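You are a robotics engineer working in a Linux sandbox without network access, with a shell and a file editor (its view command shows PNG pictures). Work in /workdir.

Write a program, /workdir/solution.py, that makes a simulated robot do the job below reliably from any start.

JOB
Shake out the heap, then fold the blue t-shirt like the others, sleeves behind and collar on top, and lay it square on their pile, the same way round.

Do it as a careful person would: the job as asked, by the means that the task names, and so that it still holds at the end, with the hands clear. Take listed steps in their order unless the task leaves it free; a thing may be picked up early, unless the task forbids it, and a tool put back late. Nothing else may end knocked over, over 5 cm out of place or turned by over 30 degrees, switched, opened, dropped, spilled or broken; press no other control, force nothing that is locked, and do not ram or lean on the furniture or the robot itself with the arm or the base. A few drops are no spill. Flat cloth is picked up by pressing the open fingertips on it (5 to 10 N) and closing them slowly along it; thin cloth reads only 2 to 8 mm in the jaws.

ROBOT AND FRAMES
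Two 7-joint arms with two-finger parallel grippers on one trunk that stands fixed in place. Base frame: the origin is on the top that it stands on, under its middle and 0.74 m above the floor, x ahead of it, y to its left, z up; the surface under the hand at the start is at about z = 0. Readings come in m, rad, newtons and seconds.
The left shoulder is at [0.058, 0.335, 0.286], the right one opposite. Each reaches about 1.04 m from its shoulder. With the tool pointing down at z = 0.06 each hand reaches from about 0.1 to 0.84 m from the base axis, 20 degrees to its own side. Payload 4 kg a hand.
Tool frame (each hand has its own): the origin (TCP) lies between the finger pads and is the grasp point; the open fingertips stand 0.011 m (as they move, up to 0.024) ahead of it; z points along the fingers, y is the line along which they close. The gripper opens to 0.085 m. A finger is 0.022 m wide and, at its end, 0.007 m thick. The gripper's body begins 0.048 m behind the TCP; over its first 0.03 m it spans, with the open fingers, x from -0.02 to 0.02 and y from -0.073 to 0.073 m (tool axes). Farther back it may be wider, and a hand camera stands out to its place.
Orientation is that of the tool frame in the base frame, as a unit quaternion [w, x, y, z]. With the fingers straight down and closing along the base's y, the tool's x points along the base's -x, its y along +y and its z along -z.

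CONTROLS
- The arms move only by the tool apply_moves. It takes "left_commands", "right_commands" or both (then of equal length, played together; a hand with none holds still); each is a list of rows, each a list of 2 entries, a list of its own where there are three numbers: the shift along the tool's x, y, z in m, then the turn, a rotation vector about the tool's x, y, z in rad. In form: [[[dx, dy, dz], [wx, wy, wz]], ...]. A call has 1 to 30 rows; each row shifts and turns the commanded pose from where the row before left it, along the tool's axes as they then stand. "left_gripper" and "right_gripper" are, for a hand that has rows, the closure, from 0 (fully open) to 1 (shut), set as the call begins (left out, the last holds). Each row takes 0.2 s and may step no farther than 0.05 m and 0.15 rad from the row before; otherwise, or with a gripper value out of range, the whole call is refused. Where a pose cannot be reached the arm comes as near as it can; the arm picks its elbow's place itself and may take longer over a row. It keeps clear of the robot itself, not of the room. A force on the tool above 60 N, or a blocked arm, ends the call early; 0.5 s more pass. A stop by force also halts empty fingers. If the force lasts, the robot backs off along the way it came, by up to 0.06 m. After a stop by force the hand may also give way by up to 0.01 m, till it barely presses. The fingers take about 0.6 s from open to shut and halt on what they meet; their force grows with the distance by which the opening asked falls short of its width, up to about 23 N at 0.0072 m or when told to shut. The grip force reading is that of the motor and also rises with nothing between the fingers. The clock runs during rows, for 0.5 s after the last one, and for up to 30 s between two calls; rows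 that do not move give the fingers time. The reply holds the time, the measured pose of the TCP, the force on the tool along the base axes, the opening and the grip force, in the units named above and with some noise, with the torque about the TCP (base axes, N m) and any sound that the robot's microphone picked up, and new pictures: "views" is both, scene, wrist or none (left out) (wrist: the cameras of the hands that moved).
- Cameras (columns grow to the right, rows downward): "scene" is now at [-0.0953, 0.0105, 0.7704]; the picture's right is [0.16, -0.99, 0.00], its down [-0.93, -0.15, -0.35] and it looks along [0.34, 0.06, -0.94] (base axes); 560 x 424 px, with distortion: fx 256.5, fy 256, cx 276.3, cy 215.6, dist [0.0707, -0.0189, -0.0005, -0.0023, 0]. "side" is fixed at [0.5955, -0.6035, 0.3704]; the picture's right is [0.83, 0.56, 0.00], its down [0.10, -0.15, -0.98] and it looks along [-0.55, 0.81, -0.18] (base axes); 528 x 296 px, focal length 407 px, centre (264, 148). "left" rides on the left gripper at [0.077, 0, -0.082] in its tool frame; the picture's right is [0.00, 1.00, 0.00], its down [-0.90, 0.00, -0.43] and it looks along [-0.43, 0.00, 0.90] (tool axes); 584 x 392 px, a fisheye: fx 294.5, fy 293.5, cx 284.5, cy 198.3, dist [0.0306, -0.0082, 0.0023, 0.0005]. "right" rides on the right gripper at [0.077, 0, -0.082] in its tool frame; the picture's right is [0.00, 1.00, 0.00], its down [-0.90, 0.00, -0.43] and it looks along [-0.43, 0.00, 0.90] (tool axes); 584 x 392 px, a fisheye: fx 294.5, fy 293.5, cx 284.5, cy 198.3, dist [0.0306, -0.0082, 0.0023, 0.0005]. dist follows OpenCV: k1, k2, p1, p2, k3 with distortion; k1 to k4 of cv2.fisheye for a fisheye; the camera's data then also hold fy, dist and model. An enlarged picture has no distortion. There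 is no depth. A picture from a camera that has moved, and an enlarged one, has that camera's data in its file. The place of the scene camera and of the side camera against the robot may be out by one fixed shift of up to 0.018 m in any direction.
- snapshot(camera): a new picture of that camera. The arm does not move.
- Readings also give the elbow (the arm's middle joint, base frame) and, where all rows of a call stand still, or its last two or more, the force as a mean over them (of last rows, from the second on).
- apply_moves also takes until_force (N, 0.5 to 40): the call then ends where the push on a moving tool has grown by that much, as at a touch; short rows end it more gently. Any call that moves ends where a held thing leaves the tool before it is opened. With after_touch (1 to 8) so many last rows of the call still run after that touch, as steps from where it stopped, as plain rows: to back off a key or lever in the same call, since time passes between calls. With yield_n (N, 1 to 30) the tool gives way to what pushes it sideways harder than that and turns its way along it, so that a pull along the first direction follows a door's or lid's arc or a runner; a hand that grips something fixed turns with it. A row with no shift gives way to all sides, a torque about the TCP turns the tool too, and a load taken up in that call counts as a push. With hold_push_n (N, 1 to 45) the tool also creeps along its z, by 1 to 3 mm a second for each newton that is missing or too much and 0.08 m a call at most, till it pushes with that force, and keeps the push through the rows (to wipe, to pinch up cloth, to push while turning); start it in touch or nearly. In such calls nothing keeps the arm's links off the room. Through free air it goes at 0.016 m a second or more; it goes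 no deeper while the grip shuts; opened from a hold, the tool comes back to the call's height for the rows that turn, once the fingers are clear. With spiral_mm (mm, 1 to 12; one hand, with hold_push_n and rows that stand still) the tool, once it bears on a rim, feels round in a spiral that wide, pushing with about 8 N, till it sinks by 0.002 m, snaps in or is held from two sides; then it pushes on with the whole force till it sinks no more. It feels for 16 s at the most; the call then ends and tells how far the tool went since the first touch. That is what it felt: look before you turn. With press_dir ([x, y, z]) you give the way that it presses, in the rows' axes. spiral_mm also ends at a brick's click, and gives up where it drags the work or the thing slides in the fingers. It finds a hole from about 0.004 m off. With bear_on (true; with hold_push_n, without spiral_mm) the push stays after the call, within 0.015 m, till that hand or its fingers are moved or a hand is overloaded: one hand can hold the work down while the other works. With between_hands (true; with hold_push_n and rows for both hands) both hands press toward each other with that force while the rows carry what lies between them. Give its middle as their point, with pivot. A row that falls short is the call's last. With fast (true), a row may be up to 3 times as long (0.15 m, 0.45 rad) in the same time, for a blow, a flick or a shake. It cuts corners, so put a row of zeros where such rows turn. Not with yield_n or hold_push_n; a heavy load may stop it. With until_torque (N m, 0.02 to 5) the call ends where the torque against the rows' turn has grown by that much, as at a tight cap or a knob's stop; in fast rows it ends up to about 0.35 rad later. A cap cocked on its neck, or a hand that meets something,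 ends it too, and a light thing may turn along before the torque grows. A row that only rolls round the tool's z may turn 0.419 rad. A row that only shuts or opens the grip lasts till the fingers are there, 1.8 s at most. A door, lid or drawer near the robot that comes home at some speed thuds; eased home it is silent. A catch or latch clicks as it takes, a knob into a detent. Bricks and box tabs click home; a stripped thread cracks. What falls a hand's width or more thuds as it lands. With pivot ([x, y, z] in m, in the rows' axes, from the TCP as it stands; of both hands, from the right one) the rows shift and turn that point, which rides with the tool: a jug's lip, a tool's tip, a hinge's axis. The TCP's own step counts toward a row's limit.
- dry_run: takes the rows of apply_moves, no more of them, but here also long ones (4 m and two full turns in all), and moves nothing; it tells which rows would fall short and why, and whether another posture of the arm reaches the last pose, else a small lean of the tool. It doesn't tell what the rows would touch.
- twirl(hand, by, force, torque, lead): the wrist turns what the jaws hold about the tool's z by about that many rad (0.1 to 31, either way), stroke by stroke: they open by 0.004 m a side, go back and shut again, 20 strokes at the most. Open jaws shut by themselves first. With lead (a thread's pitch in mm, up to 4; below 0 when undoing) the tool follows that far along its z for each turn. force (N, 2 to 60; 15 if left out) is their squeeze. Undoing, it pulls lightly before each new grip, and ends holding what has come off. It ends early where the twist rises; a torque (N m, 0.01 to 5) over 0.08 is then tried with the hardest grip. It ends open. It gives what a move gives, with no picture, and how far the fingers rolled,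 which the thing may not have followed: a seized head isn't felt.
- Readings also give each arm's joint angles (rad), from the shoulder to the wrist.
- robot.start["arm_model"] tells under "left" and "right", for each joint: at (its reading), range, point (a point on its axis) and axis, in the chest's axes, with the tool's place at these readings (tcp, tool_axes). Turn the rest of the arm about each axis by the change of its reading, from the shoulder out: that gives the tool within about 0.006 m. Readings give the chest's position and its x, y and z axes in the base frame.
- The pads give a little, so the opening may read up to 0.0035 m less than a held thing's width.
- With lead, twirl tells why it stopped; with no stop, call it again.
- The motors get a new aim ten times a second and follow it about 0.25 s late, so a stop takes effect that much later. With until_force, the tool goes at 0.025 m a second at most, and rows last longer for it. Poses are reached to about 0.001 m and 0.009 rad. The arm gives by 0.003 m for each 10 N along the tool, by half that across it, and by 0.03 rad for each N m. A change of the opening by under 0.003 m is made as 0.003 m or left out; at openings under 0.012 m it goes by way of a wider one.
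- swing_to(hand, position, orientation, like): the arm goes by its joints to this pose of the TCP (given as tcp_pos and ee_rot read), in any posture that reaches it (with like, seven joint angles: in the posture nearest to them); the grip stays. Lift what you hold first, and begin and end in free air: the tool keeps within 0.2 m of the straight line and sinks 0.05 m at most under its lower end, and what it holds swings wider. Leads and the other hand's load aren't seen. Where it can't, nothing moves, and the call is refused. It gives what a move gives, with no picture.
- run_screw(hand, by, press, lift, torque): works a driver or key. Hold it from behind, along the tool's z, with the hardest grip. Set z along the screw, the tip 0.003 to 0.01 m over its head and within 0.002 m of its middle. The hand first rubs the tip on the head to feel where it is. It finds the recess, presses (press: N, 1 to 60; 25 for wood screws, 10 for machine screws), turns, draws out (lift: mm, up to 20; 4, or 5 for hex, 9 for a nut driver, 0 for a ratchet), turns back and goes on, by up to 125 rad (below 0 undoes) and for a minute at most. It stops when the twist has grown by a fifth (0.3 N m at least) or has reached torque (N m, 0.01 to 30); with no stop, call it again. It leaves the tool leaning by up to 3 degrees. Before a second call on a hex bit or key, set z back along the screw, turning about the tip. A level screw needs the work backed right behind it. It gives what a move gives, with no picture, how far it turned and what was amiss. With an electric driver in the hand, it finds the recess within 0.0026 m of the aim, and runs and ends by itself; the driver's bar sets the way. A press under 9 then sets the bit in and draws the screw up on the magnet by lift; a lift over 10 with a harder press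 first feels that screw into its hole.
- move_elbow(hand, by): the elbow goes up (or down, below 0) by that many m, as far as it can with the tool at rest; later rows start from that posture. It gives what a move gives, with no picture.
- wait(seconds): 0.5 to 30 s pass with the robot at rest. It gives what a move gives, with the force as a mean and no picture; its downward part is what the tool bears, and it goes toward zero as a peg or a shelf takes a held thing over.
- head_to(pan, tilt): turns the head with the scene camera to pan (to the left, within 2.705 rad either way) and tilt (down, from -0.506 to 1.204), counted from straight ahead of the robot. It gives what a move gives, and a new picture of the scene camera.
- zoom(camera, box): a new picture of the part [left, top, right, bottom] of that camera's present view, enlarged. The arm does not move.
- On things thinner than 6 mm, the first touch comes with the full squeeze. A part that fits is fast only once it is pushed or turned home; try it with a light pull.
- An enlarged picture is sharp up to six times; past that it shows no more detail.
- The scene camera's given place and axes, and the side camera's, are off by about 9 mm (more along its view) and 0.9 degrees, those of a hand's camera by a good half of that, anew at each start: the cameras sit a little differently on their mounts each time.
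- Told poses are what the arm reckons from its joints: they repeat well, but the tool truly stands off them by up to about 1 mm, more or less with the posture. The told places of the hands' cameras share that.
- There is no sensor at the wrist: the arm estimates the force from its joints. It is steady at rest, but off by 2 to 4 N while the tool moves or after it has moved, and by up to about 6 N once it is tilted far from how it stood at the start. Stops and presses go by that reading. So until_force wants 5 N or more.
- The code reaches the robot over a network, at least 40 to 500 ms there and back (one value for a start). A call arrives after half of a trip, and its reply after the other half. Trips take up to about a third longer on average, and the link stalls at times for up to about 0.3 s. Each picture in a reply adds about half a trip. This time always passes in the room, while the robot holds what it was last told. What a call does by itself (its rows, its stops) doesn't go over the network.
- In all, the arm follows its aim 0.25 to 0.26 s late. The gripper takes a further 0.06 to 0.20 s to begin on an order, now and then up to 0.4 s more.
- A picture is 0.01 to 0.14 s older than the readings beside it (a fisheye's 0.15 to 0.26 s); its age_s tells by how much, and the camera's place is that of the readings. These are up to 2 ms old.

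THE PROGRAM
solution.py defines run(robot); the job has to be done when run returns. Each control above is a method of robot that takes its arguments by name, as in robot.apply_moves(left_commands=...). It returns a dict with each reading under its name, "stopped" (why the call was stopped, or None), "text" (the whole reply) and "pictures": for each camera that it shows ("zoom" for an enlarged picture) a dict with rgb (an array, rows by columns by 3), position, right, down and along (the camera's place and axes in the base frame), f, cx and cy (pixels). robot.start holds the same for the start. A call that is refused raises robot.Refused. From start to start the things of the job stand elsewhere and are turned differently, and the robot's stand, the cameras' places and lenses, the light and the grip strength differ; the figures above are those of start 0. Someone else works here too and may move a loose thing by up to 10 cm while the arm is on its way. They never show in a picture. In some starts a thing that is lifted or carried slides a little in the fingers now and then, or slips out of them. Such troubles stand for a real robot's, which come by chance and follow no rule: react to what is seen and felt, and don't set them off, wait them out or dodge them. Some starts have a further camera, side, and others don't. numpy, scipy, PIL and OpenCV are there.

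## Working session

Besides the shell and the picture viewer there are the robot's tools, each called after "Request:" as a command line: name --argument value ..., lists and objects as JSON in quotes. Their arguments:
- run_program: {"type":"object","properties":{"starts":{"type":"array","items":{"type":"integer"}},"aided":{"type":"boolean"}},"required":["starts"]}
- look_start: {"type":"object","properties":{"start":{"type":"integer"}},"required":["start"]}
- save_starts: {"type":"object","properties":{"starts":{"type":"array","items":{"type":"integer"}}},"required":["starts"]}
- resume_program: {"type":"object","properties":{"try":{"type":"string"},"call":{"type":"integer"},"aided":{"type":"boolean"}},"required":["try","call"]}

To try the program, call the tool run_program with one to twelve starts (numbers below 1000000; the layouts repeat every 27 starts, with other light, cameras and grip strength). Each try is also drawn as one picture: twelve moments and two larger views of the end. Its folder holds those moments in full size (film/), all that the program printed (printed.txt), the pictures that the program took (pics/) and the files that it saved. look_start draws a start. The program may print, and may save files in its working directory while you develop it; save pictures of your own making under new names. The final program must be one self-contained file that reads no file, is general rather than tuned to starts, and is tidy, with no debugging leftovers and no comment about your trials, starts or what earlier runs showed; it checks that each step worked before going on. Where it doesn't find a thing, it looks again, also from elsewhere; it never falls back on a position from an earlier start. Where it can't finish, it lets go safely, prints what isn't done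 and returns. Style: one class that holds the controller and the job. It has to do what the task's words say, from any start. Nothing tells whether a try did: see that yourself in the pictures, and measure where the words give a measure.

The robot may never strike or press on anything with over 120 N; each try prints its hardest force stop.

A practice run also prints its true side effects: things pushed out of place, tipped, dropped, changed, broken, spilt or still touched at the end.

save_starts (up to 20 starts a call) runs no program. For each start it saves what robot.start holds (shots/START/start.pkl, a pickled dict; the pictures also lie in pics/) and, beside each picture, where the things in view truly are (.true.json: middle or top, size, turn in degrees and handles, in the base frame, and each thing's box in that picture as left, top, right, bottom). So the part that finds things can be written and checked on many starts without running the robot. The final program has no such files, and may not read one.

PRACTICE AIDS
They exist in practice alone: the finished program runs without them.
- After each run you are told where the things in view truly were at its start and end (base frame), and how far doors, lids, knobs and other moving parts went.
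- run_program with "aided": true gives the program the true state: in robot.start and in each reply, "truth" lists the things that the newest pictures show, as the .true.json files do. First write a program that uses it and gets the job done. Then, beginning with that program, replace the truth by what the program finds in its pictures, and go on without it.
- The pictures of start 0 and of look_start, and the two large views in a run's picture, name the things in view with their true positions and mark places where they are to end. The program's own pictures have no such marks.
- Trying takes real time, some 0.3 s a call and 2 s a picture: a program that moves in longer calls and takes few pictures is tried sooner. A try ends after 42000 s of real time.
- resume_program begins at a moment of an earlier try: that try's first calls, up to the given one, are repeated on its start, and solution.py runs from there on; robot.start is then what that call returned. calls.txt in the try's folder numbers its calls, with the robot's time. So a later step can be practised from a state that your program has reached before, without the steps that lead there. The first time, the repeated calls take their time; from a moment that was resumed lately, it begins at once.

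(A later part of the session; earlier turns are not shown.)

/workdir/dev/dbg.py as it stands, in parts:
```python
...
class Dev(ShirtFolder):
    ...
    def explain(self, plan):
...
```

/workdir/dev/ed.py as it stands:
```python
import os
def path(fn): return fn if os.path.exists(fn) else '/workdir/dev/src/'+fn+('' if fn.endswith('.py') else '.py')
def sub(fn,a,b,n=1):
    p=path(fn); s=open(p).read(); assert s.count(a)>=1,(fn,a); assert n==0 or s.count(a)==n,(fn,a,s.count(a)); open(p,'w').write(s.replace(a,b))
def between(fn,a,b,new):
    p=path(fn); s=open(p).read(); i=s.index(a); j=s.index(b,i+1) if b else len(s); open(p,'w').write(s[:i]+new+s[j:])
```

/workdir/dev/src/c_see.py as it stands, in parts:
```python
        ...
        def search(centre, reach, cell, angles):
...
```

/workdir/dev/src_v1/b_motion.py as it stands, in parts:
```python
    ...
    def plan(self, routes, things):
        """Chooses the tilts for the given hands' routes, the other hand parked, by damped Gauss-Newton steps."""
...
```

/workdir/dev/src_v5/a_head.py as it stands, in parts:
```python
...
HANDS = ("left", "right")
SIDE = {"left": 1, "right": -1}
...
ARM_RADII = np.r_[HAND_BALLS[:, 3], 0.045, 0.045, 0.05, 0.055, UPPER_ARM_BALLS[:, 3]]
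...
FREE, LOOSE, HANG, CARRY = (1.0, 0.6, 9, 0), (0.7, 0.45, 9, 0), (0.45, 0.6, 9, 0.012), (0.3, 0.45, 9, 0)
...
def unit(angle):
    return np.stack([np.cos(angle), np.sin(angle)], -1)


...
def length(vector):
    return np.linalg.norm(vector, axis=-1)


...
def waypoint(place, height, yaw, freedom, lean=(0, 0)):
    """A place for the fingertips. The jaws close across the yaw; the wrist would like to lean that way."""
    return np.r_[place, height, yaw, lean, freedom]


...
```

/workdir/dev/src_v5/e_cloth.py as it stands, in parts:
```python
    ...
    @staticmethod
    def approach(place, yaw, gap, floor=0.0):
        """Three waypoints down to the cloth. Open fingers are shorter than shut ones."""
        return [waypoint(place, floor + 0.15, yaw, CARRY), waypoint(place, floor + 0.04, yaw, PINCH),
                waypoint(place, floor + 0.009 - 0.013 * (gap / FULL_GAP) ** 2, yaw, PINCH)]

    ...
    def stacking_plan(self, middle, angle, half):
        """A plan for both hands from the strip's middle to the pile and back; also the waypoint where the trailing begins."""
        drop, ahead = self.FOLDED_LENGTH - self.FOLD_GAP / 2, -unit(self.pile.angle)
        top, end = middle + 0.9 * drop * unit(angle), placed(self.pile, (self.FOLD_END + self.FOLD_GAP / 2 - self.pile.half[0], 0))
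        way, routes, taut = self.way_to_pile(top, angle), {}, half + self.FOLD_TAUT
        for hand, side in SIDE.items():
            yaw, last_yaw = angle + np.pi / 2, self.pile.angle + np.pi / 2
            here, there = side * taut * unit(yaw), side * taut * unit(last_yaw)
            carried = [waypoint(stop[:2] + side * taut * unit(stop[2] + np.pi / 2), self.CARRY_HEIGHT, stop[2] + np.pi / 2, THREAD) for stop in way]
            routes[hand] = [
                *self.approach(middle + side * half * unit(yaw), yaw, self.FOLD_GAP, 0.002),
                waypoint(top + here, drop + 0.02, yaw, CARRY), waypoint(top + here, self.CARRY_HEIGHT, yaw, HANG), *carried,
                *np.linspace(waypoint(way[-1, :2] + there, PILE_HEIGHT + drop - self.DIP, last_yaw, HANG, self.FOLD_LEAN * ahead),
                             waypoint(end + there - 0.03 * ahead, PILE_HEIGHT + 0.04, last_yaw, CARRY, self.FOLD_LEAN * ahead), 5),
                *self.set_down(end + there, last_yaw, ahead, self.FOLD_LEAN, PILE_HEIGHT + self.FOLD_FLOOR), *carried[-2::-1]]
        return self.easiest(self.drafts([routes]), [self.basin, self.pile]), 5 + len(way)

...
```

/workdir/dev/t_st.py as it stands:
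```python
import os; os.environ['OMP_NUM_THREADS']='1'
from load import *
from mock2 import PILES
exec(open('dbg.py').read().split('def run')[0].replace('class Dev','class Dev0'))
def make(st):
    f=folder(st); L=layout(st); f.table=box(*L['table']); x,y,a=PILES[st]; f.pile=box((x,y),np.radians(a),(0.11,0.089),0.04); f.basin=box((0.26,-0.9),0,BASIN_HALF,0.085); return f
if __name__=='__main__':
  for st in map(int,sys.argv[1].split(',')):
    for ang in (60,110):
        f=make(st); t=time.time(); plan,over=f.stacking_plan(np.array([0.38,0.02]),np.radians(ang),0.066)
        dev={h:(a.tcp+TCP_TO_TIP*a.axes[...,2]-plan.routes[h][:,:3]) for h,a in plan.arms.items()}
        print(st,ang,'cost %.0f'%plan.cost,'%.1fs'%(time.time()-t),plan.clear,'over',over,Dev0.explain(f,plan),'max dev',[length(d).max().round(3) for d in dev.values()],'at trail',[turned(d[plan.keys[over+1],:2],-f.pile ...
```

```bash
cd /workdir/dev; python3 - <<'E'
from ed import *
sub('e_cloth','''    def approach(place, yaw, gap, floor=0.0):
        """Three waypoints down to the cloth. Open fingers are shorter than shut ones."""
        return [waypoint(place, floor + 0.15, yaw, CARRY),''','''    def approach(place, yaw, gap, floor=0.0, aside=0.0):
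        """Three waypoints down to the cloth, from above or aside. Open fingers are shorter than shut ones."""
        return [waypoint(place + aside, floor + 0.15, yaw, CARRY),''')
sub('e_cloth','yaw, self.FOLD_GAP, 0.002),','yaw, self.FOLD_GAP, 0.002, side * 0.08 * unit(yaw)),')
E
cat > t_bench.py <<'E'
from t_st import *
from multiprocessing import Pool
HALF=float(sys.argv[1]); 
CASES=[(st,a) for st in (8,10,12,21,0,4,19,3) for a in (68,89,110)]
def one(c):
    f=make(c[0]); plan,over=f.stacking_plan(np.array([0.39,0.0]),np.radians(c[1]),HALF)
    a=[plan.arms[h] for h in HANDS]; D=(length(a[0].balls[:,:,None]-a[1].balls[:,None])-ARM_RADII[:,None]-ARM_RADII).min()
    k=plan.keys[3]; cam=[round(float(SIDE[h]*plan.arms[h].axes[k,:2,0]@unit(np.radians(c[1]+90)))) for h in HANDS]
    lean=[round(float(SIDE[h]*-plan.arms[h].axes[k,:2,2]@unit(np.radians(c[1]+90))),2) for h in HANDS]
    return round(plan.cost),round(float(D),3),cam,lean,Dev0.explain(f,plan)
if __name__=='__main__':
    t=time.time(); R=Pool(2).map(one,CASES)
    for c,r in zip(CASES,R): print(c,*r)
    print('sum',sum(r[0] for r in R),'%.0fs'%(time.time()-t))
E
python3 t_bench.py 0.066; python3 t_bench.py 0.05
```

```text
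(8, 68) 53 0.012 [1, -1] [0.12, 0.16] {'llean': '8@21', 'lroll': '4@3', 'rlean': '8@9', 'smooth': 27}
(8, 89) 53 0.01 [1, -1] [0.18, 0.13] {'llean': '8@23', 'rlean': '8@10', 'smooth': 26}
(8, 110) 48 0.011 [1, -1] [0.18, 0.12] {'llean': '6@23', 'rlean': '7@10', 'smooth': 25}
(10, 68) 50 0.011 [1, -1] [0.12, 0.16] {'llean': '6@4', 'lroll': '4@3', 'rlean': '9@16', 'smooth': 25}
(10, 89) 51 0.01 [1, -1] [0.18, 0.13] {'llean': '7@4', 'rlean': '9@17', 'smooth': 25}
(10, 110) 51 0.01 [1, -1] [0.19, 0.12] {'llean': '7@23', 'rlean': '9@17', 'smooth': 25}
(12, 68) 77 0.005 [1, -1] [0.12, 0.16] {'llean': '9@4', 'lroll': '4@2', 'rpos': '5@11', 'rlean': '9@16', 'arms': '6@10', 'smooth': 34}
(12, 89) 60 0.008 [1, -1] [0.19, 0.13] {'llean': '7@23', 'rlean': '7@17', 'smooth': 29}
(12, 110) 57 0.008 [1, -1] [0.19, 0.12] {'llean': '6@23', 'rlean': '6@17', 'smooth': 29}
(21, 68) 52 0.011 [1, -1] [0.12, 0.16] {'llean': '8@4', 'lroll': '4@3', 'rlean': '6@9', 'smooth': 28}
(21, 89) 52 0.01 [1, -1] [0.18, 0.13] {'llean': '7@23', 'rlean': '6@10', 'smooth': 27}
(21, 110) 48 0.01 [1, -1] [0.19, 0.11] {'llean': '7@16', 'rlean': '5@10', 'smooth': 25}
(0, 68) 75 0.009 [1, -1] [0.12, 0.16] {'llean': '8@23', 'lroll': '4@3', 'rlean': '24@17', 'smooth': 28}
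(0, 89) 63 0.01 [1, -1] [0.19, 0.12] {'llean': '5@4', 'lroll': '4@2', 'rlean': '20@18', 'smooth': 25}
(0, 110) 71 0.008 [1, -1] [0.19, 0.11] {'llean': '8@25', 'rlean': '22@18', 'smooth': 26}
(4, 68) 196 -0.002 [1, -1] [0.13, 0.15] {'lpos': '12@12', 'llean': '9@4', 'lroll': '4@2', 'rpos': '56@12', 'rlean': '22@17', 'ryaw': '4@12', 'arms': '19@12', 'smooth': 45}
(4, 89) 81 0.008 [1, -1] [0.17, 0.13] {'llean': '7@25', 'lroll': '4@2', 'rpos': '8@12', 'rlean': '15@18', 'smooth': 30}
(4, 110) 76 0.008 [1, -1] [0.18, 0.12] {'llean': '5@25', 'rpos': '7@12', 'rlean': '14@18', 'ryaw': '4@13', 'smooth': 29}
(19, 68) 70 0.011 [1, 1] [0.01, 0.07] {'llean': '12@16', 'lroll': '4@3', 'rlean': '17@16', 'smooth': 27}
(19, 89) 88 0.008 [1, 1] [0.09, 0.09] {'llean': '9@16', 'lroll': '4@2', 'rpos': '9@17', 'rlean': '16@17', 'smooth': 32}
(19, 110) 65 0.011 [1, 1] [0.1, 0.09] {'llean': '11@17', 'rlean': '17@17', 'smooth': 27}
(3, 68) 63 0.011 [-1, 1] [0.07, 0.19] {'llean': '6@16', 'rlean': '25@16', 'smooth': 22}
(3, 89) 63 0.011 [1, 1] [0.09, 0.1] {'llean': '7@17', 'lroll': '4@23', 'rlean': '23@17', 'smooth': 22}
(3, 110) 59 0.011 [1, 1] [0.12, 0.09] {'llean': '5@17', 'rlean': '23@17', 'smooth': 21}
sum 1622 63s
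(8, 68) 69 0.011 [1, -1] [0.25, 0.27] {'llean': '12@15', 'lroll': '4@1', 'rlean': '17@16', 'smooth': 28}
(8, 89) 70 0.01 [1, -1] [0.28, 0.22] {'llean': '14@16', 'rlean': '16@17', 'smooth': 28}
(8, 110) 68 0.009 [1, -1] [0.31, 0.21] {'llean': '13@16', 'rlean': '16@17', 'smooth': 27}
(10, 68) 69 0.011 [1, -1] [0.24, 0.28] {'llean': '12@4', 'rlean': '20@16', 'smooth': 28}
(10, 89) 75 0.01 [1, -1] [0.29, 0.22] {'llean': '14@4', 'rlean': '21@17', 'smooth': 27}
(10, 110) 69 0.011 [1, -1] [0.29, 0.23] {'llean': '12@16', 'rlean': '21@17', 'smooth': 27}
(12, 68) 63 0.01 [1, -1] [0.24, 0.28] {'llean': '10@4', 'rlean': '12@16', 'smooth': 28}
(12, 89) 61 0.01 [1, -1] [0.27, 0.25] {'llean': '11@16', 'rlean': '12@17', 'smooth': 26}
(12, 110) 58 0.01 [1, -1] [0.27, 0.25] {'llean': '10@16', 'rlean': '11@17', 'smooth': 25}
(21, 68) 72 0.011 [1, -1] [0.24, 0.27] {'llean': '13@15', 'rlean': '12@9', 'smooth': 31}
(21, 89) 62 0.011 [1, -1] [0.28, 0.24] {'llean': '12@16', 'rlean': '11@10', 'smooth': 27}
(21, 110) 63 0.01 [1, -1] [0.27, 0.25] {'llean': '11@16', 'rlean': '12@10', 'smooth': 27}
(0, 68) 69 0.011 [1, -1] [0.24, 0.28] {'llean': '8@4', 'lroll': '4@1', 'rlean': '25@17', 'smooth': 26}
(0, 89) 70 0.011 [1, -1] [0.28, 0.24] {'llean': '9@4', 'rlean': '26@18', 'smooth': 24}
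(0, 110) 79 0.009 [1, -1] [0.29, 0.23] {'llean': '11@25', 'rlean': '29@18', 'smooth': 26}
(4, 68) 89 0.008 [1, -1] [0.23, 0.29] {'llean': '8@23', 'lroll': '4@2', 'rpos': '4@11', 'rlean': '25@17', 'ryaw': '5@12', 'smooth': 31}
(4, 89) 97 0.007 [1, -1] [0.27, 0.25] {'llean': '13@4', 'rpos': '5@12', 'rlean': '26@18', 'ryaw': '8@13', 'smooth': 31}
(4, 110) 112 0.007 [1, -1] [0.39, 0.12] {'llean': '14@18', 'rpos': '7@12', 'rlean': '31@18', 'ryaw': '11@13', 'arms': '3@12', 'smooth': 34}
(19, 68) 81 0.009 [1, 1] [0.02, 0.08] {'llean': '9@15', 'lroll': '4@3', 'rpos': '5@16', 'rlean': '18@16', 'smooth': 28}
(19, 89) 80 0.008 [1, 1] [0.05, 0.1] {'llean': '8@16', 'lroll': '4@2', 'rpos': '5@17', 'rlean': '18@17', 'smooth': 27}
(19, 110) 77 0.01 [1, 1] [0.11, 0.1] {'llean': '8@16', 'rpos': '6@17', 'rlean': '18@17', 'smooth': 28}
(3, 68) 65 0.012 [1, 1] [0.04, 0.08] {'llean': '7@16', 'lroll': '5@3', 'rlean': '24@16', 'rroll': '4@10', 'smooth': 22}
(3, 89) 61 0.012 [1, 1] [0.07, 0.09] {'llean': '6@17', 'lroll': '4@2', 'rlean': '23@17', 'rroll': '4@11', 'smooth': 21}
(3, 110) 60 0.011 [1, 1] [0.14, 0.1] {'llean': '5@17', 'rlean': '24@17', 'smooth': 21}
sum 1739 67s
```

```bash
cd /workdir/runs; grep -n "STEP stack" -A75 014_start143/log.txt | grep -v "     T\|     |" | cut -c1-200 | head -75; ls 014_start143/pics | tail -60 | grep png | tr '\n' ' '; cat ../dev/sheet.py
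```

```text
336:  STEP stack
337-117 head_to[] turn_head<locate_pile<stack clock 266.3 real 9/4158 
338-118 snapshot[] picture<turn_head<locate_pile clock None real 1/4159 
339-119 zoom[] enlarged<locate_pile<stack clock None real 1/4160 
340-120 head_to[] turn_head<stack<fold_and_stack clock 269.0 real 8/4168 
341-121 snapshot[] picture<turn_head<stack clock None real 1/4169 
342-  PLAN cost 58 strain 4.7 handicap 0 stacking_plan of 4 4.7s clear {'llean': '8@17', 'rlean': '14@18', 'rroll': '4@1', 'smooth': 25}
343-122 swing_to[] swing<set_out<pinch clock 277.9 real 23/4197 
344-     l tip [0.3304, 0.54, 0.23] yaw/lean [2.07, 0.14, -0.07] F [0.2, -0.6, 0.0] gap 0.0195 0.0 [0.3, 0.3, 1.0, 1.8, -0.1, 1.2, 1.9]
345-123 swing_to[] swing<set_out<pinch clock 290.2 real 30/4227 
346-     r tip [0.3303, -0.5404, 0.2296] yaw/lean [5.11, 0.16, 0.06] F [0.9, 1.7, -0.3] gap 0.0203 0.1 [-0.7, 0.2, -0.2, 1.8, 0.2, 1.2, 2.4]
347-124 apply_moves[17] follow<follow<set_out clock 294.3 real 12/4239 
348-     l tip [0.3501, -0.0258, 0.1519] yaw/lean [0.55, -0.19, -0.02] F [0.2, 1.1, -0.7] gap 0.0477 0.1 [1.3, 0.4, 0.4, 1.8, -0.0, 0.8, 1.7]
349-     r tip [0.4599, 0.048, 0.1521] yaw/lean [6.86, 0.12, -0.03] F [-0.8, -1.3, 1.5] gap 0.0483 0.0 [0.4, 0.8, -0.7, 1.2, 0.4, 1.3, 2.7]
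350-125 apply_moves[3] follow<follow<pinch clock 296.2 real 6/4246 
351-     l tip [0.3527, -0.0254, 0.0425] yaw/lean [0.6, -0.13, -0.09] F [0.1, 1.8, -0.7] gap 0.0477 0.0 [1.2, 0.7, 0.4, 1.8, -0.1, 0.7, 1.7]
352-     r tip [0.4626, 0.0475, 0.0432] yaw/lean [6.87, 0.1, 0.07] F [0.7, 0.7, 1.2] gap 0.0483 0.0 [0.5, 1.0, -0.6, 1.2, 0.5, 1.2, 2.7]
353-126 apply_moves[2] follow<follow<pinch clock 298.1 real 45/4291 
354-     l tip [0.3524, -0.0264, 0.0069] yaw/lean [0.59, -0.14, -0.1] F [0.7, 1.0, -1.7] gap 0.0477 0.1 [1.2, 0.8, 0.4, 1.8, -0.1, 0.6, 1.7]
355-     r tip [0.461, 0.0475, 0.0064] yaw/lean [6.87, 0.09, 0.07] F [1.3, -0.7, 1.6] gap 0.0483 0.6 [0.5, 1.0, -0.6, 1.3, 0.5, 1.1, 2.6]
357-127 apply_moves[3] pinch<stack<fold_and_stack clock 299.2 real 43/4333 
358-     l tip [0.3534, -0.026, 0.0015] yaw/lean [0.59, -0.15, -0.1] F [-0.8, 1.8, 6.3] gap 0.048 1.6 [1.2, 0.8, 0.3, 1.8, -0.1, 0.6, 1.7]
359-     r tip [0.4604, 0.0467, 0.0023] yaw/lean [6.87, 0.09, 0.07] F [1.4, -1.2, 3.6] gap 0.0483 0.1 [0.5, 1.0, -0.6, 1.3, 0.5, 1.1, 2.6]
361-128 apply_moves[4] pinch<stack<fold_and_stack clock 300.6 real 56/4389 
362-     l tip [0.3412, -0.0071, 0.0041] yaw/lean [0.59, -0.15, -0.1] F [3.0, 0.2, 7.9] gap 0.0056 33.3 [1.2, 0.7, 0.3, 1.9, -0.1, 0.5, 1.7]
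363-     r tip [0.4479, 0.0679, 0.004] yaw/lean [6.87, 0.09, 0.06] F [0.5, 0.6, 8.2] gap 0.0064 22.5 [0.5, 1.0, -0.6, 1.3, 0.5, 1.1, 2.6]
365-129 apply_moves[7] follow<follow<stack clock 302.5 real 93/4482 
366-     l tip [0.2809, 0.0761, 0.1473] yaw/lean [0.61, -0.2, -0.14] F [0.8, -1.6, -1.8] gap 0.0056 32.7 [1.5, 0.3, 0.5, 2.1, 0.1, 0.8, 1.4]
367-     r tip [0.3943, 0.1492, 0.1482] yaw/lean [6.88, 0.02, -0.01] F [-1.5, 0.6, 0.2] gap 0.0061 26.8 [0.7, 0.8, -0.6, 1.1, 0.4, 1.3, 2.5]
369-130 apply_moves[6] follow<follow<stack clock 304.5 real 79/4561 
370-     l tip [0.2453, 0.1259, 0.2763] yaw/lean [0.53, -0.29, -0.08] F [0.3, 0.3, -1.9] gap 0.0056 32.5 [1.7, -0.1, 0.4, 2.0, 0.4, 1.2, 1.2]
371-     r tip [0.3621, 0.2008, 0.2766] yaw/lean [6.72, -0.05, -0.14] F [1.0, -0.8, 0.9] gap 0.0061 26.6 [0.8, 0.7, -0.6, 1.0, 0.4, 1.4, 2.3]
373-131 apply_moves[9] follow<follow<stack clock 307.0 real 106/4667 
374-     l tip [0.1203, 0.1689, 0.28] yaw/lean [-0.26, -0.26, 0.0] F [0.0, 0.4, -0.3] gap 0.0051 29.7 [2.0, -0.4, 0.2, 2.2, 0.3, 1.4, 1.5]
375-     r tip [0.2447, 0.1159, 0.2799] yaw/lean [5.96, 0.04, 0.05] F [0.3, 0.2, 0.4] gap 0.0051 44.7 [0.9, 0.5, -0.5, 1.2, 0.2, 1.5, 1.5]
377-132 apply_moves[8] follow<follow<stack clock 309.2 real 84/4751 
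378-     l tip [-0.0817, 0.206, 0.2803] yaw/lean [-0.44, -0.13, -0.0] F [0.6, 0.7, -0.7] gap 0.0051 30.1 [2.1, -0.2, -0.3, 2.0, 0.0, 1.4, 1.1]
379-     r tip [0.0457, 0.1519, 0.2795] yaw/lean [5.85, 0.12, 0.06] F [0.9, 0.2, 2.8] gap 0.0051 45.4 [1.2, 0.5, -0.5, 1.2, 0.1, 1.5, 1.0]
381-133 apply_moves[8] follow<follow<stack clock 311.6 real 98/4849 
382-     l tip [-0.2129, 0.3613, 0.2823] yaw/lean [5.65, -0.01, 0.02] F [0.8, -1.0, -2.0] gap 0.0048 29.7 [2.5, -0.0, -0.8, 1.9, -0.0, 1.3, 0.6]
383-     r tip [-0.1021, 0.2791, 0.2809] yaw/lean [5.73, 0.13, -0.17] F [0.2, 2.6, 0.5] gap 0.0051 45.2 [1.6, 0.7, -0.5, 1.0, 0.2, 1.3, 0.7]
385-134 apply_moves[8] follow<follow<stack clock 313.9 real 106/4955 
386-     l tip [-0.1305, 0.5914, 0.2824] yaw/lean [5.59, -0.05, -0.29] F [-0.4, -0.8, 0.3] gap 0.0048 29.3 [2.7, -0.1, -1.0, 2.0, -0.4, 1.2, 0.3]
387-     r tip [-0.0175, 0.5136, 0.2816] yaw/lean [5.64, -0.09, -0.68] F [-1.0, 0.2, -0.1] gap 0.0051 45.1 [1.7, 0.9, -0.3, 0.7, 0.5, 0.9, 0.7]
389-135 head_to[] turn_head<follow<stack clock 316.4 real 86/5041 
391-136 snapshot[] picture<turn_head<follow clock None real 5/5046 
393-137 apply_moves[2] follow<follow<stack clock 318.2 real 70/5115 
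394-     l tip [-0.1302, 0.5998, 0.2439] yaw/lean [5.64, -0.14, -0.36] F [1.4, -0.4, -1.6] gap 0.0048 28.9 [2.7, 0.1, -1.1, 2.0, -0.4, 1.0, 0.2]
395-     r tip [-0.0158, 0.5232, 0.2448] yaw/lean [5.76, -0.18, -0.72] F [-0.2, 0.5, 1.0] gap 0.0051 44.8 [1.7, 0.9, -0.2, 0.8, 0.6, 0.8, 0.6]
397-138 apply_moves[9] follow<follow<stack clock 321.4 real 156/5271 
398-     l tip [-0.2089, 0.4834, 0.1212] yaw/lean [5.7, 0.02, -0.26] F [0.5, 0.3, 0.5] gap 0.0048 29.2 [2.7, 0.3, -0.9, 2.3, 0.0, 0.5, 0.2]
399-     r tip [-0.095, 0.4062, 0.1199] yaw/lean [5.74, 0.05, -0.59] F [-1.1, -0.3, 0.3] gap 0.0051 45.1 [1.7, 0.8, -0.2, 1.3, 0.6, 0.4, 0.4]
401-139 apply_moves[5] follow<follow<stack clock 323.0 real 92/5364 
402-     l tip [-0.2526, 0.4186, 0.0584] yaw/lean [5.69, -0.09, -0.25] F [3.4, 1.4, -1.6] gap 0.0048 29.1 [2.7, 0.6, -0.7, 2.2, 0.2, 0.6, 0.3]
403-     r tip [-0.1382, 0.3429, 0.0585] yaw/lean [5.7, 0.18, -0.48] F [1.0, 0.4, 2.4] gap 0.0051 44.9 [1.7, 0.9, -0.3, 1.5, 0.5, 0.3, 0.4]
405-140 apply_moves[5] follow<follow<let_go clock 325.1 real 89/5453 
406-     l tip [-0.2662, 0.3941, 0.072] yaw/lean [5.69, -0.09, -0.32] F [1.5, 0.9, 0.4] gap 0.0301 0.0 [2.5, 0.6, -0.8, 2.1, 0.2, 0.7, 0.4]
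407-     r tip [-0.153, 0.3159, 0.0706] yaw/lean [5.72, 0.19, -0.45] F [-0.8, 2.3, 0.4] gap 0.0301 0.0 [1.7, 0.8, -0.3, 1.5, 0.5, 0.4, 0.4]
409-141 apply_moves[21] follow<follow<withdraw clock 330.9 real 19/5472 
410-     l tip [0.1912, 0.14, 0.2787] yaw/lean [0.19, -0.21, -0.05] F [0.0, 1.5, -1.7] gap 0.0301 0.0 [1.3, -0.2, 0.0, 2.1, 0.2, 1.3, 1.6]
411-     r tip [0.3241, 0.1704, 0.2827] yaw/lean [6.32, -0.01, -0.15] F [-0.2, -0.7, 2.3] gap 0.0301 0.1 [0.7, 0.6, -0.7, 1.2, 0.3, 1.3, 1.9]
149_scene.png 150_left.png 150_right.png 150_scene.png 151_left.png 151_right.png 151_scene.png 152_left.png 152_right.png 152_scene.png 153_scene.png 154_scene.png 155_left.png 155_right.png 155_scene.png 156_left.png 156_right.png 156_scene.png 157_left.png 157_right.png 157_scene.png 158_left.png 158_right.png 161_scene.png 162_zoom.png 163_scene.png 164_scene.png 168_right.png 169_scene.png 179_scene.png import sys,cv2,numpy as np,glob
def sheet(paths,out='/tmp/a.png',cols=3,w=520):
    ims=[]
    for p in paths:
        im=cv2.imread(p); im=cv2.resize(im,(w,int(w*0.72)),interpolation=cv2.INTER_AREA); cv2.putText(im,p.split('/')[-3][-7:]+'/'+p.split('/')[-1][:-4],(3,14),0,0.5,(0,0,255),1); ims.append(im)
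    while len(ims)%cols: ims.append(ims[0]*0)
    cv2.imwrite(out,np.vstack([np.hstack(ims[i:i+cols]) for i in range(0,len(ims),cols)]))
if __name__=='__main__':
    run=sys.argv[1]; sheet([f'/workdir/runs/{run}/pics/{n}.png' for n in sys.argv[2].split(',')],cols=int(sys.argv[3]) if len(sys.argv)>3 else 3,w=int(sys.argv[4]) if len(sys.argv)>4 else 520)
```

```bash
cd /workdir/dev; python3 sheet.py 014_start143 150_scene,150_left,150_right,151_scene,151_left,151_right,155_scene,155_left,155_right,156_scene,156_left,156_right 3 600
```

```text
(no output)
```

View /tmp/a.png

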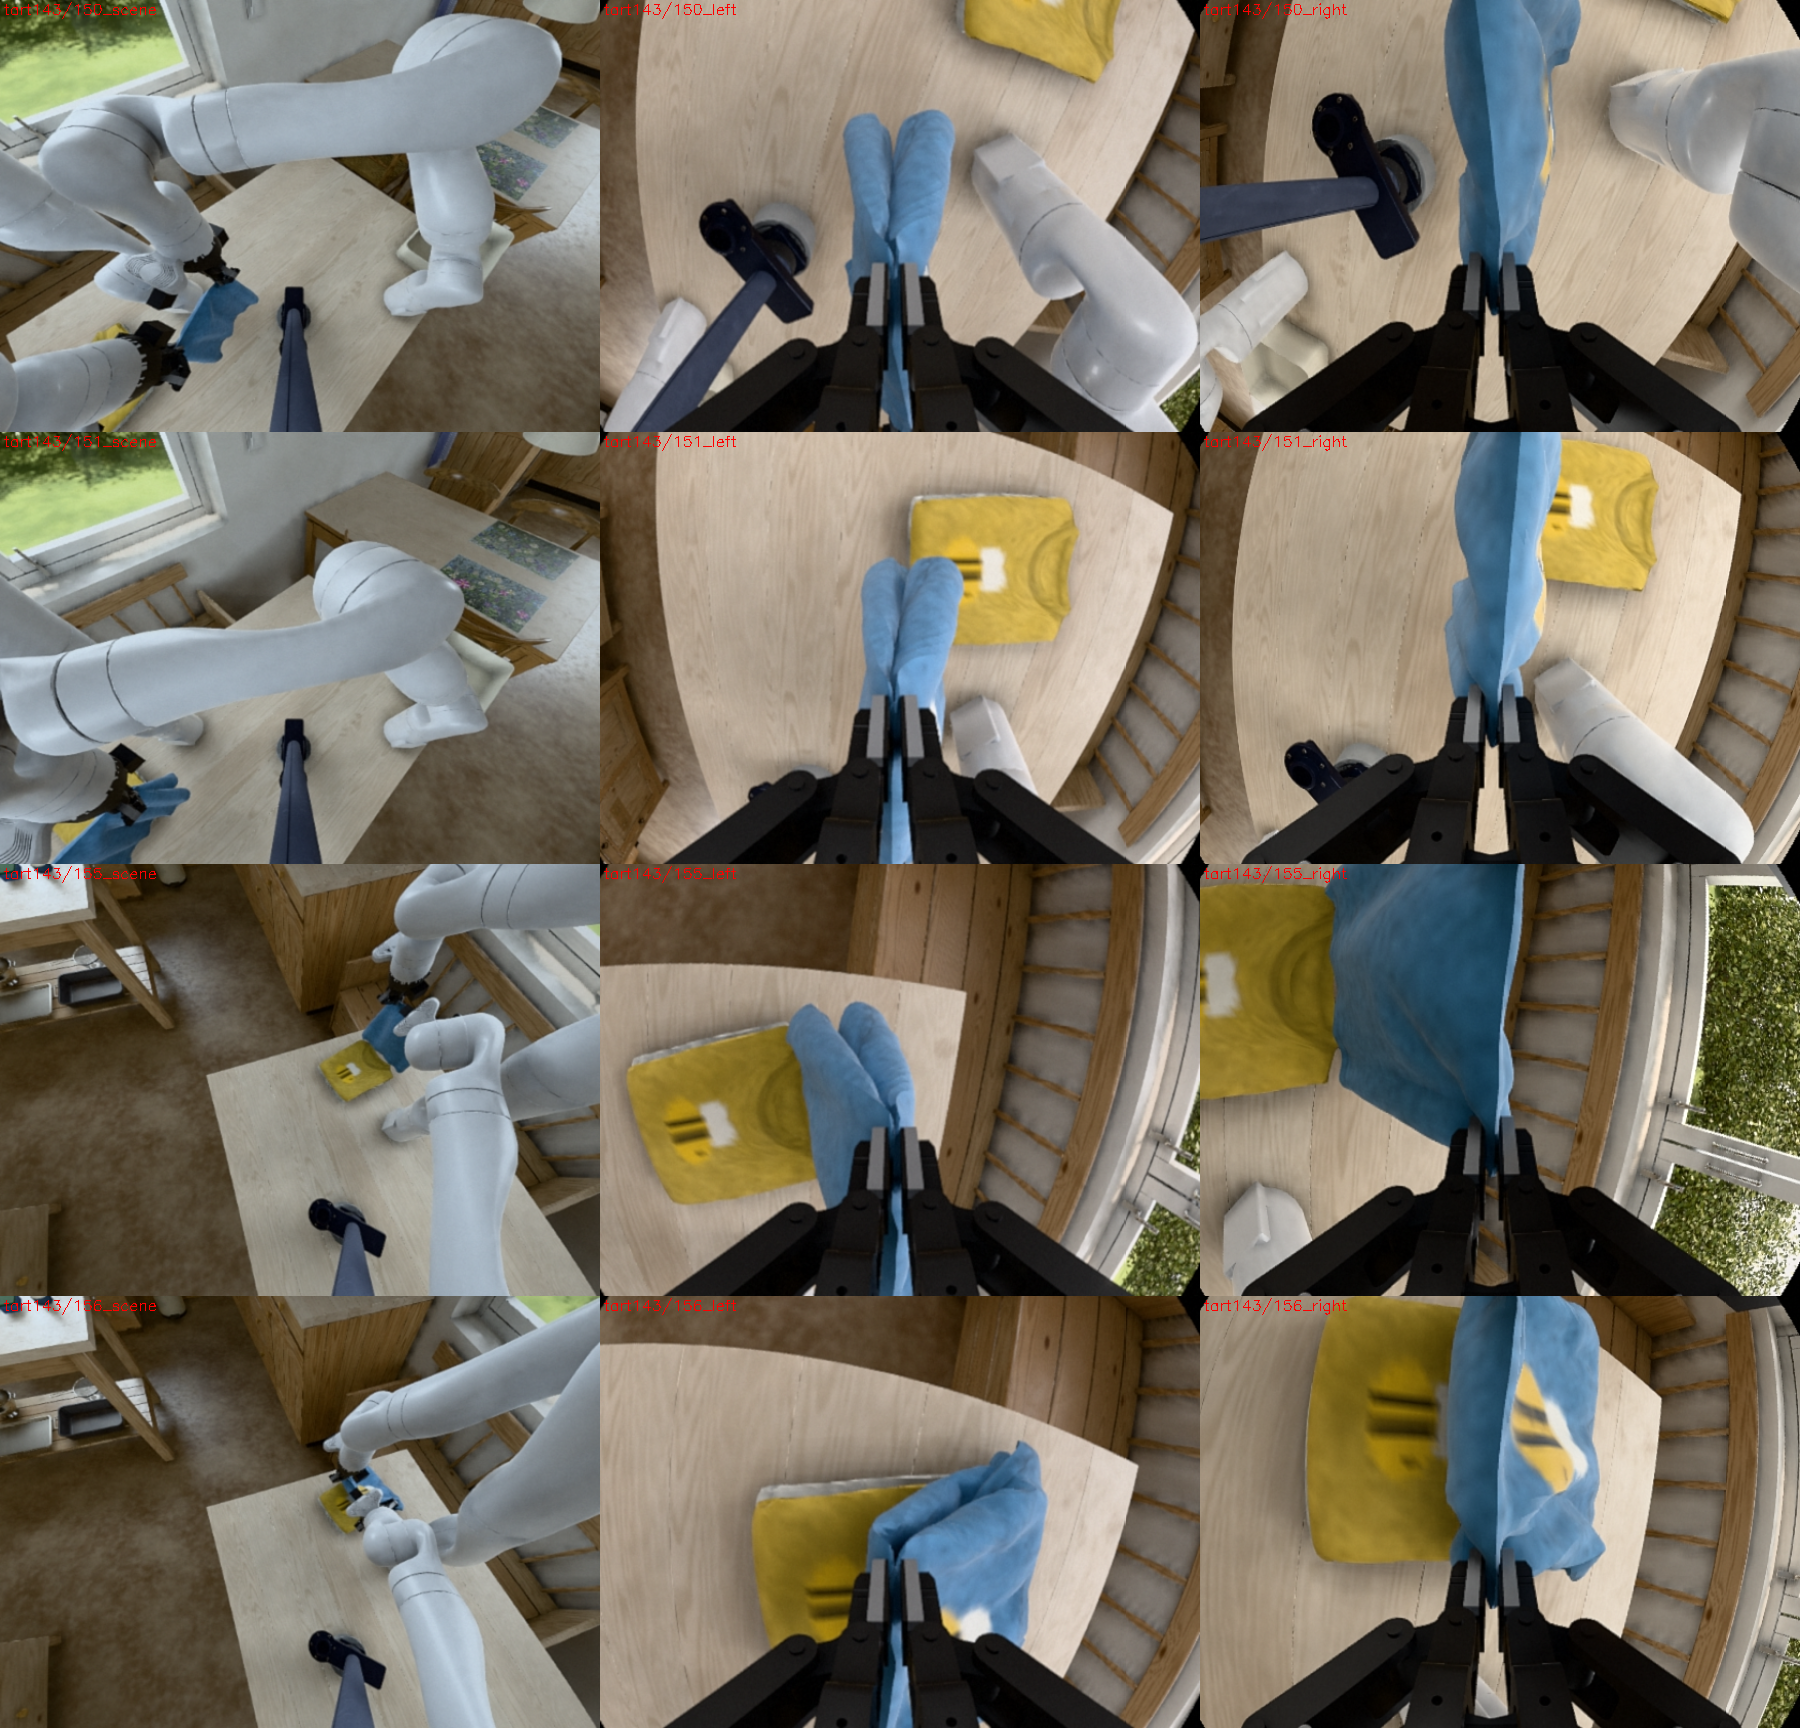

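```bash
cd /workdir/runs; for d in 014_start*; do echo $d; grep -h "FRONT\|FLANKS\|STEP" $d/log.txt | python3 -c "
import sys,re,numpy as np
fl=None
for l in sys.stdin:
    if 'FRONT' in l: fr=l; fl=None
    if 'FLANKS' in l: fl=eval(l.split('FLANKS')[1])
    if 'STEP' in l and fl:
        m=re.search(r'FRONT ([\d.]+).*short=np.float64\(([-\d.e]+)\), spread=(\(.*?\)), filled=np.float64\(([\d.]+)',fr)
        print('  ',l.split()[1],m.group(1),'short %.3f'%float(m.group(2)),m.group(3),'filled %.2f'%float(m.group(4)),[(min(f),round(float(np.median(f)),3),max(f)) for f in fl])
"; tail -1 $d/log.txt | cut -c1-10 >/dev/null; grep -h "^\['" $d/log.txt; done
```

```text
014_start135
['the basin has been moved', 'the basin has been moved', 'the basin has been moved', '0.20/24/0.54/99 ends', '0.66/15/1.56/4 shoulders', '0.71/13/0.89/4 hem', '0.59/13/0.76/6 shoulders', 'stopped in row 7 (right hand): the force', '0.19/22/0.52/17 ends', 'there is no room for the hands', '0.19/22/0.33/17 fetch', 'there is no room for the hands']
014_start136
   tuck 0.0017 short -0.006 (1, -1) filled 0.99 [(0.156, 0.16, 0.206), (0.156, 0.157, 0.203)]
   tuck 0.0017 short -0.020 (-1,) filled 1.01 [(0.076, 0.079, 0.085), (0.154, 0.155, 0.2)]
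   stack 0.0015 short -0.019 () filled 1.05 [(0.078, 0.08, 0.087), (0.079, 0.08, 0.08)]
['0.19/24/0.53/99 ends', '0.67/15/1.49/3 shoulders', '0.70/15/1.19/3 hem', '0.99/2/0.99/1 tuck', '0.75/2/1.01/7 tuck', '0.51/2/1.05/99 stack', '[0.444 0.162]', 'on pile [-0.113 -0.102] [0.108 0.119]']
014_start138
   shake_by_hem 0.0054 short 0.072 (1, -1) filled 1.04 [(0.0, 0.159, 0.198), (0.0, 0.163, 0.251)]
['0.19/99/0.00/99 ends', '0.67/14/0.85/3 hem', '0.92/99/0.00/1 shoulders', '0.82/99/0.00/2 hem', '1.00/99/0.00/2 shoulders', '0.87/5/1.04/3 hem', '0.94/99/0.00/3 shoulders']
014_start140
   tuck 0.0019 short -0.005 (1, -1) filled 0.97 [(0.153, 0.16, 0.183), (0.156, 0.157, 0.209)]
   tuck 0.0014 short -0.017 (-1,) filled 1.00 [(0.073, 0.076, 0.077), (0.155, 0.156, 0.206)]
   stack 0.0016 short -0.014 () filled 1.04 [(0.072, 0.076, 0.081), (0.073, 0.076, 0.081)]
   shake_by_ends 0.0016 short -0.014 () filled 1.04 [(0.072, 0.076, 0.081), (0.073, 0.076, 0.081)]
   shake_by_ends 0.0075 short -0.031 () filled 1.22 [(0.072, 0.076, 0.08), (0.081, 0.112, 0.174)]
['0.18/25/0.33/99 ends', '0.66/16/1.54/2 hem', '0.97/2/0.97/2 tuck', '0.73/1/1.00/7 tuck', '0.48/2/1.04/99 stack', '[0.441 0.153]', 'stopped in row 19 (right hand): the forc', '0.48/2/1.04/99 ends', '0.56/8/1.22/10 ends']
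014_start142
   tuck 0.0023 short -0.012 (1, -1) filled 1.00 [(0.154, 0.16, 0.194), (0.156, 0.158, 0.205)]
   tuck 0.0017 short -0.026 (-1,) filled 1.02 [(0.075, 0.079, 0.081), (0.153, 0.155, 0.204)]
   stack 0.0018 short -0.017 () filled 1.06 [(0.078, 0.081, 0.089), (0.078, 0.08, 0.083)]
   shake_by_ends 0.0018 short -0.016 () filled 1.06 [(0.078, 0.081, 0.088), (0.079, 0.08, 0.084)]
['0.19/24/0.52/99 ends', '0.67/14/0.86/3 hem', '1.00/2/1.00/1 tuck', '0.76/2/1.02/12 tuck', '0.51/2/1.06/99 stack', '[0.444 0.162]', 'stopped in row 22 (right hand): the arm ', '0.51/2/1.06/99 ends', 'an arm fell short', '0.15/25/0.41/99 fetch']
014_start143
   tuck 0.0021 short -0.011 (1, -1) filled 1.00 [(0.154, 0.159, 0.203), (0.157, 0.159, 0.2)]
   tuck 0.0014 short -0.021 (-1,) filled 1.02 [(0.078, 0.08, 0.082), (0.155, 0.157, 0.199)]
   stack 0.0015 short -0.023 () filled 1.05 [(0.077, 0.079, 0.085), (0.079, 0.08, 0.08)]
['0.19/24/0.52/99 ends', '0.68/16/1.46/3 hem', '1.00/2/1.00/2 tuck', '0.76/1/1.02/7 tuck', '0.51/1/1.05/99 stack', '[0.447 0.162]', 'on pile [-0.117 -0.107] [0.099 0.126]']
014_start147
   tuck 0.0014 short 0.033 (1, -1) filled 0.98 [(0.155, 0.158, 0.196), (0.154, 0.157, 0.209)]
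['0.19/99/0.00/99 ends', '0.67/14/0.84/3 hem', '0.92/99/0.00/1 shoulders', '0.81/99/0.00/3 hem', '0.91/99/0.00/2 shoulders', '0.92/99/0.00/3 hem', '0.90/1/0.98/1 tuck']
014_start148
   shake_by_shoulders 0.0025 short 0.040 (1, -1) filled 0.99 [(0.148, 0.154, 0.196), (0.148, 0.157, 0.247)]
   shake_by_hem 0.0058 short 0.075 (1, -1) filled 1.02 [(0.0, 0.165, 0.209), (0.0, 0.157, 0.221)]
   tuck 0.0020 short -0.005 (1, -1) filled 1.00 [(0.155, 0.158, 0.194), (0.159, 0.163, 0.195)]
['0.19/99/0.00/99 ends', '0.68/13/0.84/3 hem', '0.95/99/0.00/2 shoulders', '0.83/99/0.00/3 hem', '0.90/3/0.99/2 shoulders', '0.85/6/1.02/3 hem', '1.00/2/1.00/2 tuck']
014_start151
   tuck 0.0019 short -0.010 (1, -1) filled 0.99 [(0.155, 0.16, 0.178), (0.155, 0.158, 0.214)]
   tuck 0.0017 short -0.023 (-1,) filled 1.03 [(0.075, 0.08, 0.086), (0.155, 0.157, 0.212)]
   stack 0.0019 short -0.020 () filled 1.05 [(0.075, 0.08, 0.087), (0.079, 0.08, 0.082)]
['0.20/24/0.54/99 ends', '0.67/14/0.86/3 hem', '0.99/2/0.99/1 tuck', '0.76/2/1.03/7 tuck', '0.51/2/1.05/99 stack', '[0.447 0.162]', 'on pile [-0.118 -0.115] [0.107 0.111]']
014_start154
   tuck 0.0023 short -0.003 (1, -1) filled 0.98 [(0.158, 0.161, 0.172), (0.154, 0.157, 0.207)]
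   tuck 0.0021 short -0.013 (-1,) filled 1.00 [(0.075, 0.079, 0.084), (0.153, 0.155, 0.202)]
   stack 0.0028 short -0.012 () filled 1.05 [(0.08, 0.085, 0.086), (0.08, 0.081, 0.082)]
['0.19/99/0.00/99 ends', '0.62/17/1.39/2 shoulders', '0.70/13/0.87/3 hem', '0.98/2/0.98/2 tuck', '0.74/2/1.00/7 tuck', '0.51/3/1.05/5 stack', '[0.435 0.165]', 'an arm fell short', 'on pile [-0.116 -0.1  ] [0.112 0.113]']
014_start157
['the basin has been moved', 'the basin has been moved', 'the basin has been moved', '0.20/99/0.00/99 ends', '0.68/14/0.85/3 hem', '0.86/99/0.00/3 shoulders', 'stopped in row 3 (left hand): the force ', '0.85/99/0.00/3 ends', 'the cloth is not in the jaws', '0.85/99/0.00/3 ends', 'the cloth is not in the jaws', '0.84/99/0.00/3 ends', 'the cloth is not in the jaws', '0.84/99/0.00/3 ends', 'the cloth is not in the jaws']
014_start160
   shake_by_shoulders 0.0019 short 0.030 (1, -1) filled 0.99 [(0.152, 0.158, 0.217), (0.153, 0.155, 0.237)]
   shake_by_hem 0.0040 short 0.059 (1, -1) filled 1.01 [(0.101, 0.159, 0.244), (0.0, 0.158, 0.218)]
   tuck 0.0021 short -0.006 (1, -1) filled 1.00 [(0.157, 0.159, 0.183), (0.156, 0.162, 0.206)]
   tuck 0.0017 short -0.008 (-1,) filled 1.01 [(0.075, 0.077, 0.081), (0.154, 0.158, 0.2)]
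['0.19/99/0.00/99 ends', '0.62/15/1.48/2 shoulders', '0.66/9/1.56/3 hem', '0.92/2/0.99/1 shoulders', '0.88/4/1.01/2 hem', '1.00/2/1.00/2 tuck', '0.74/2/1.01/7 tuck']
```

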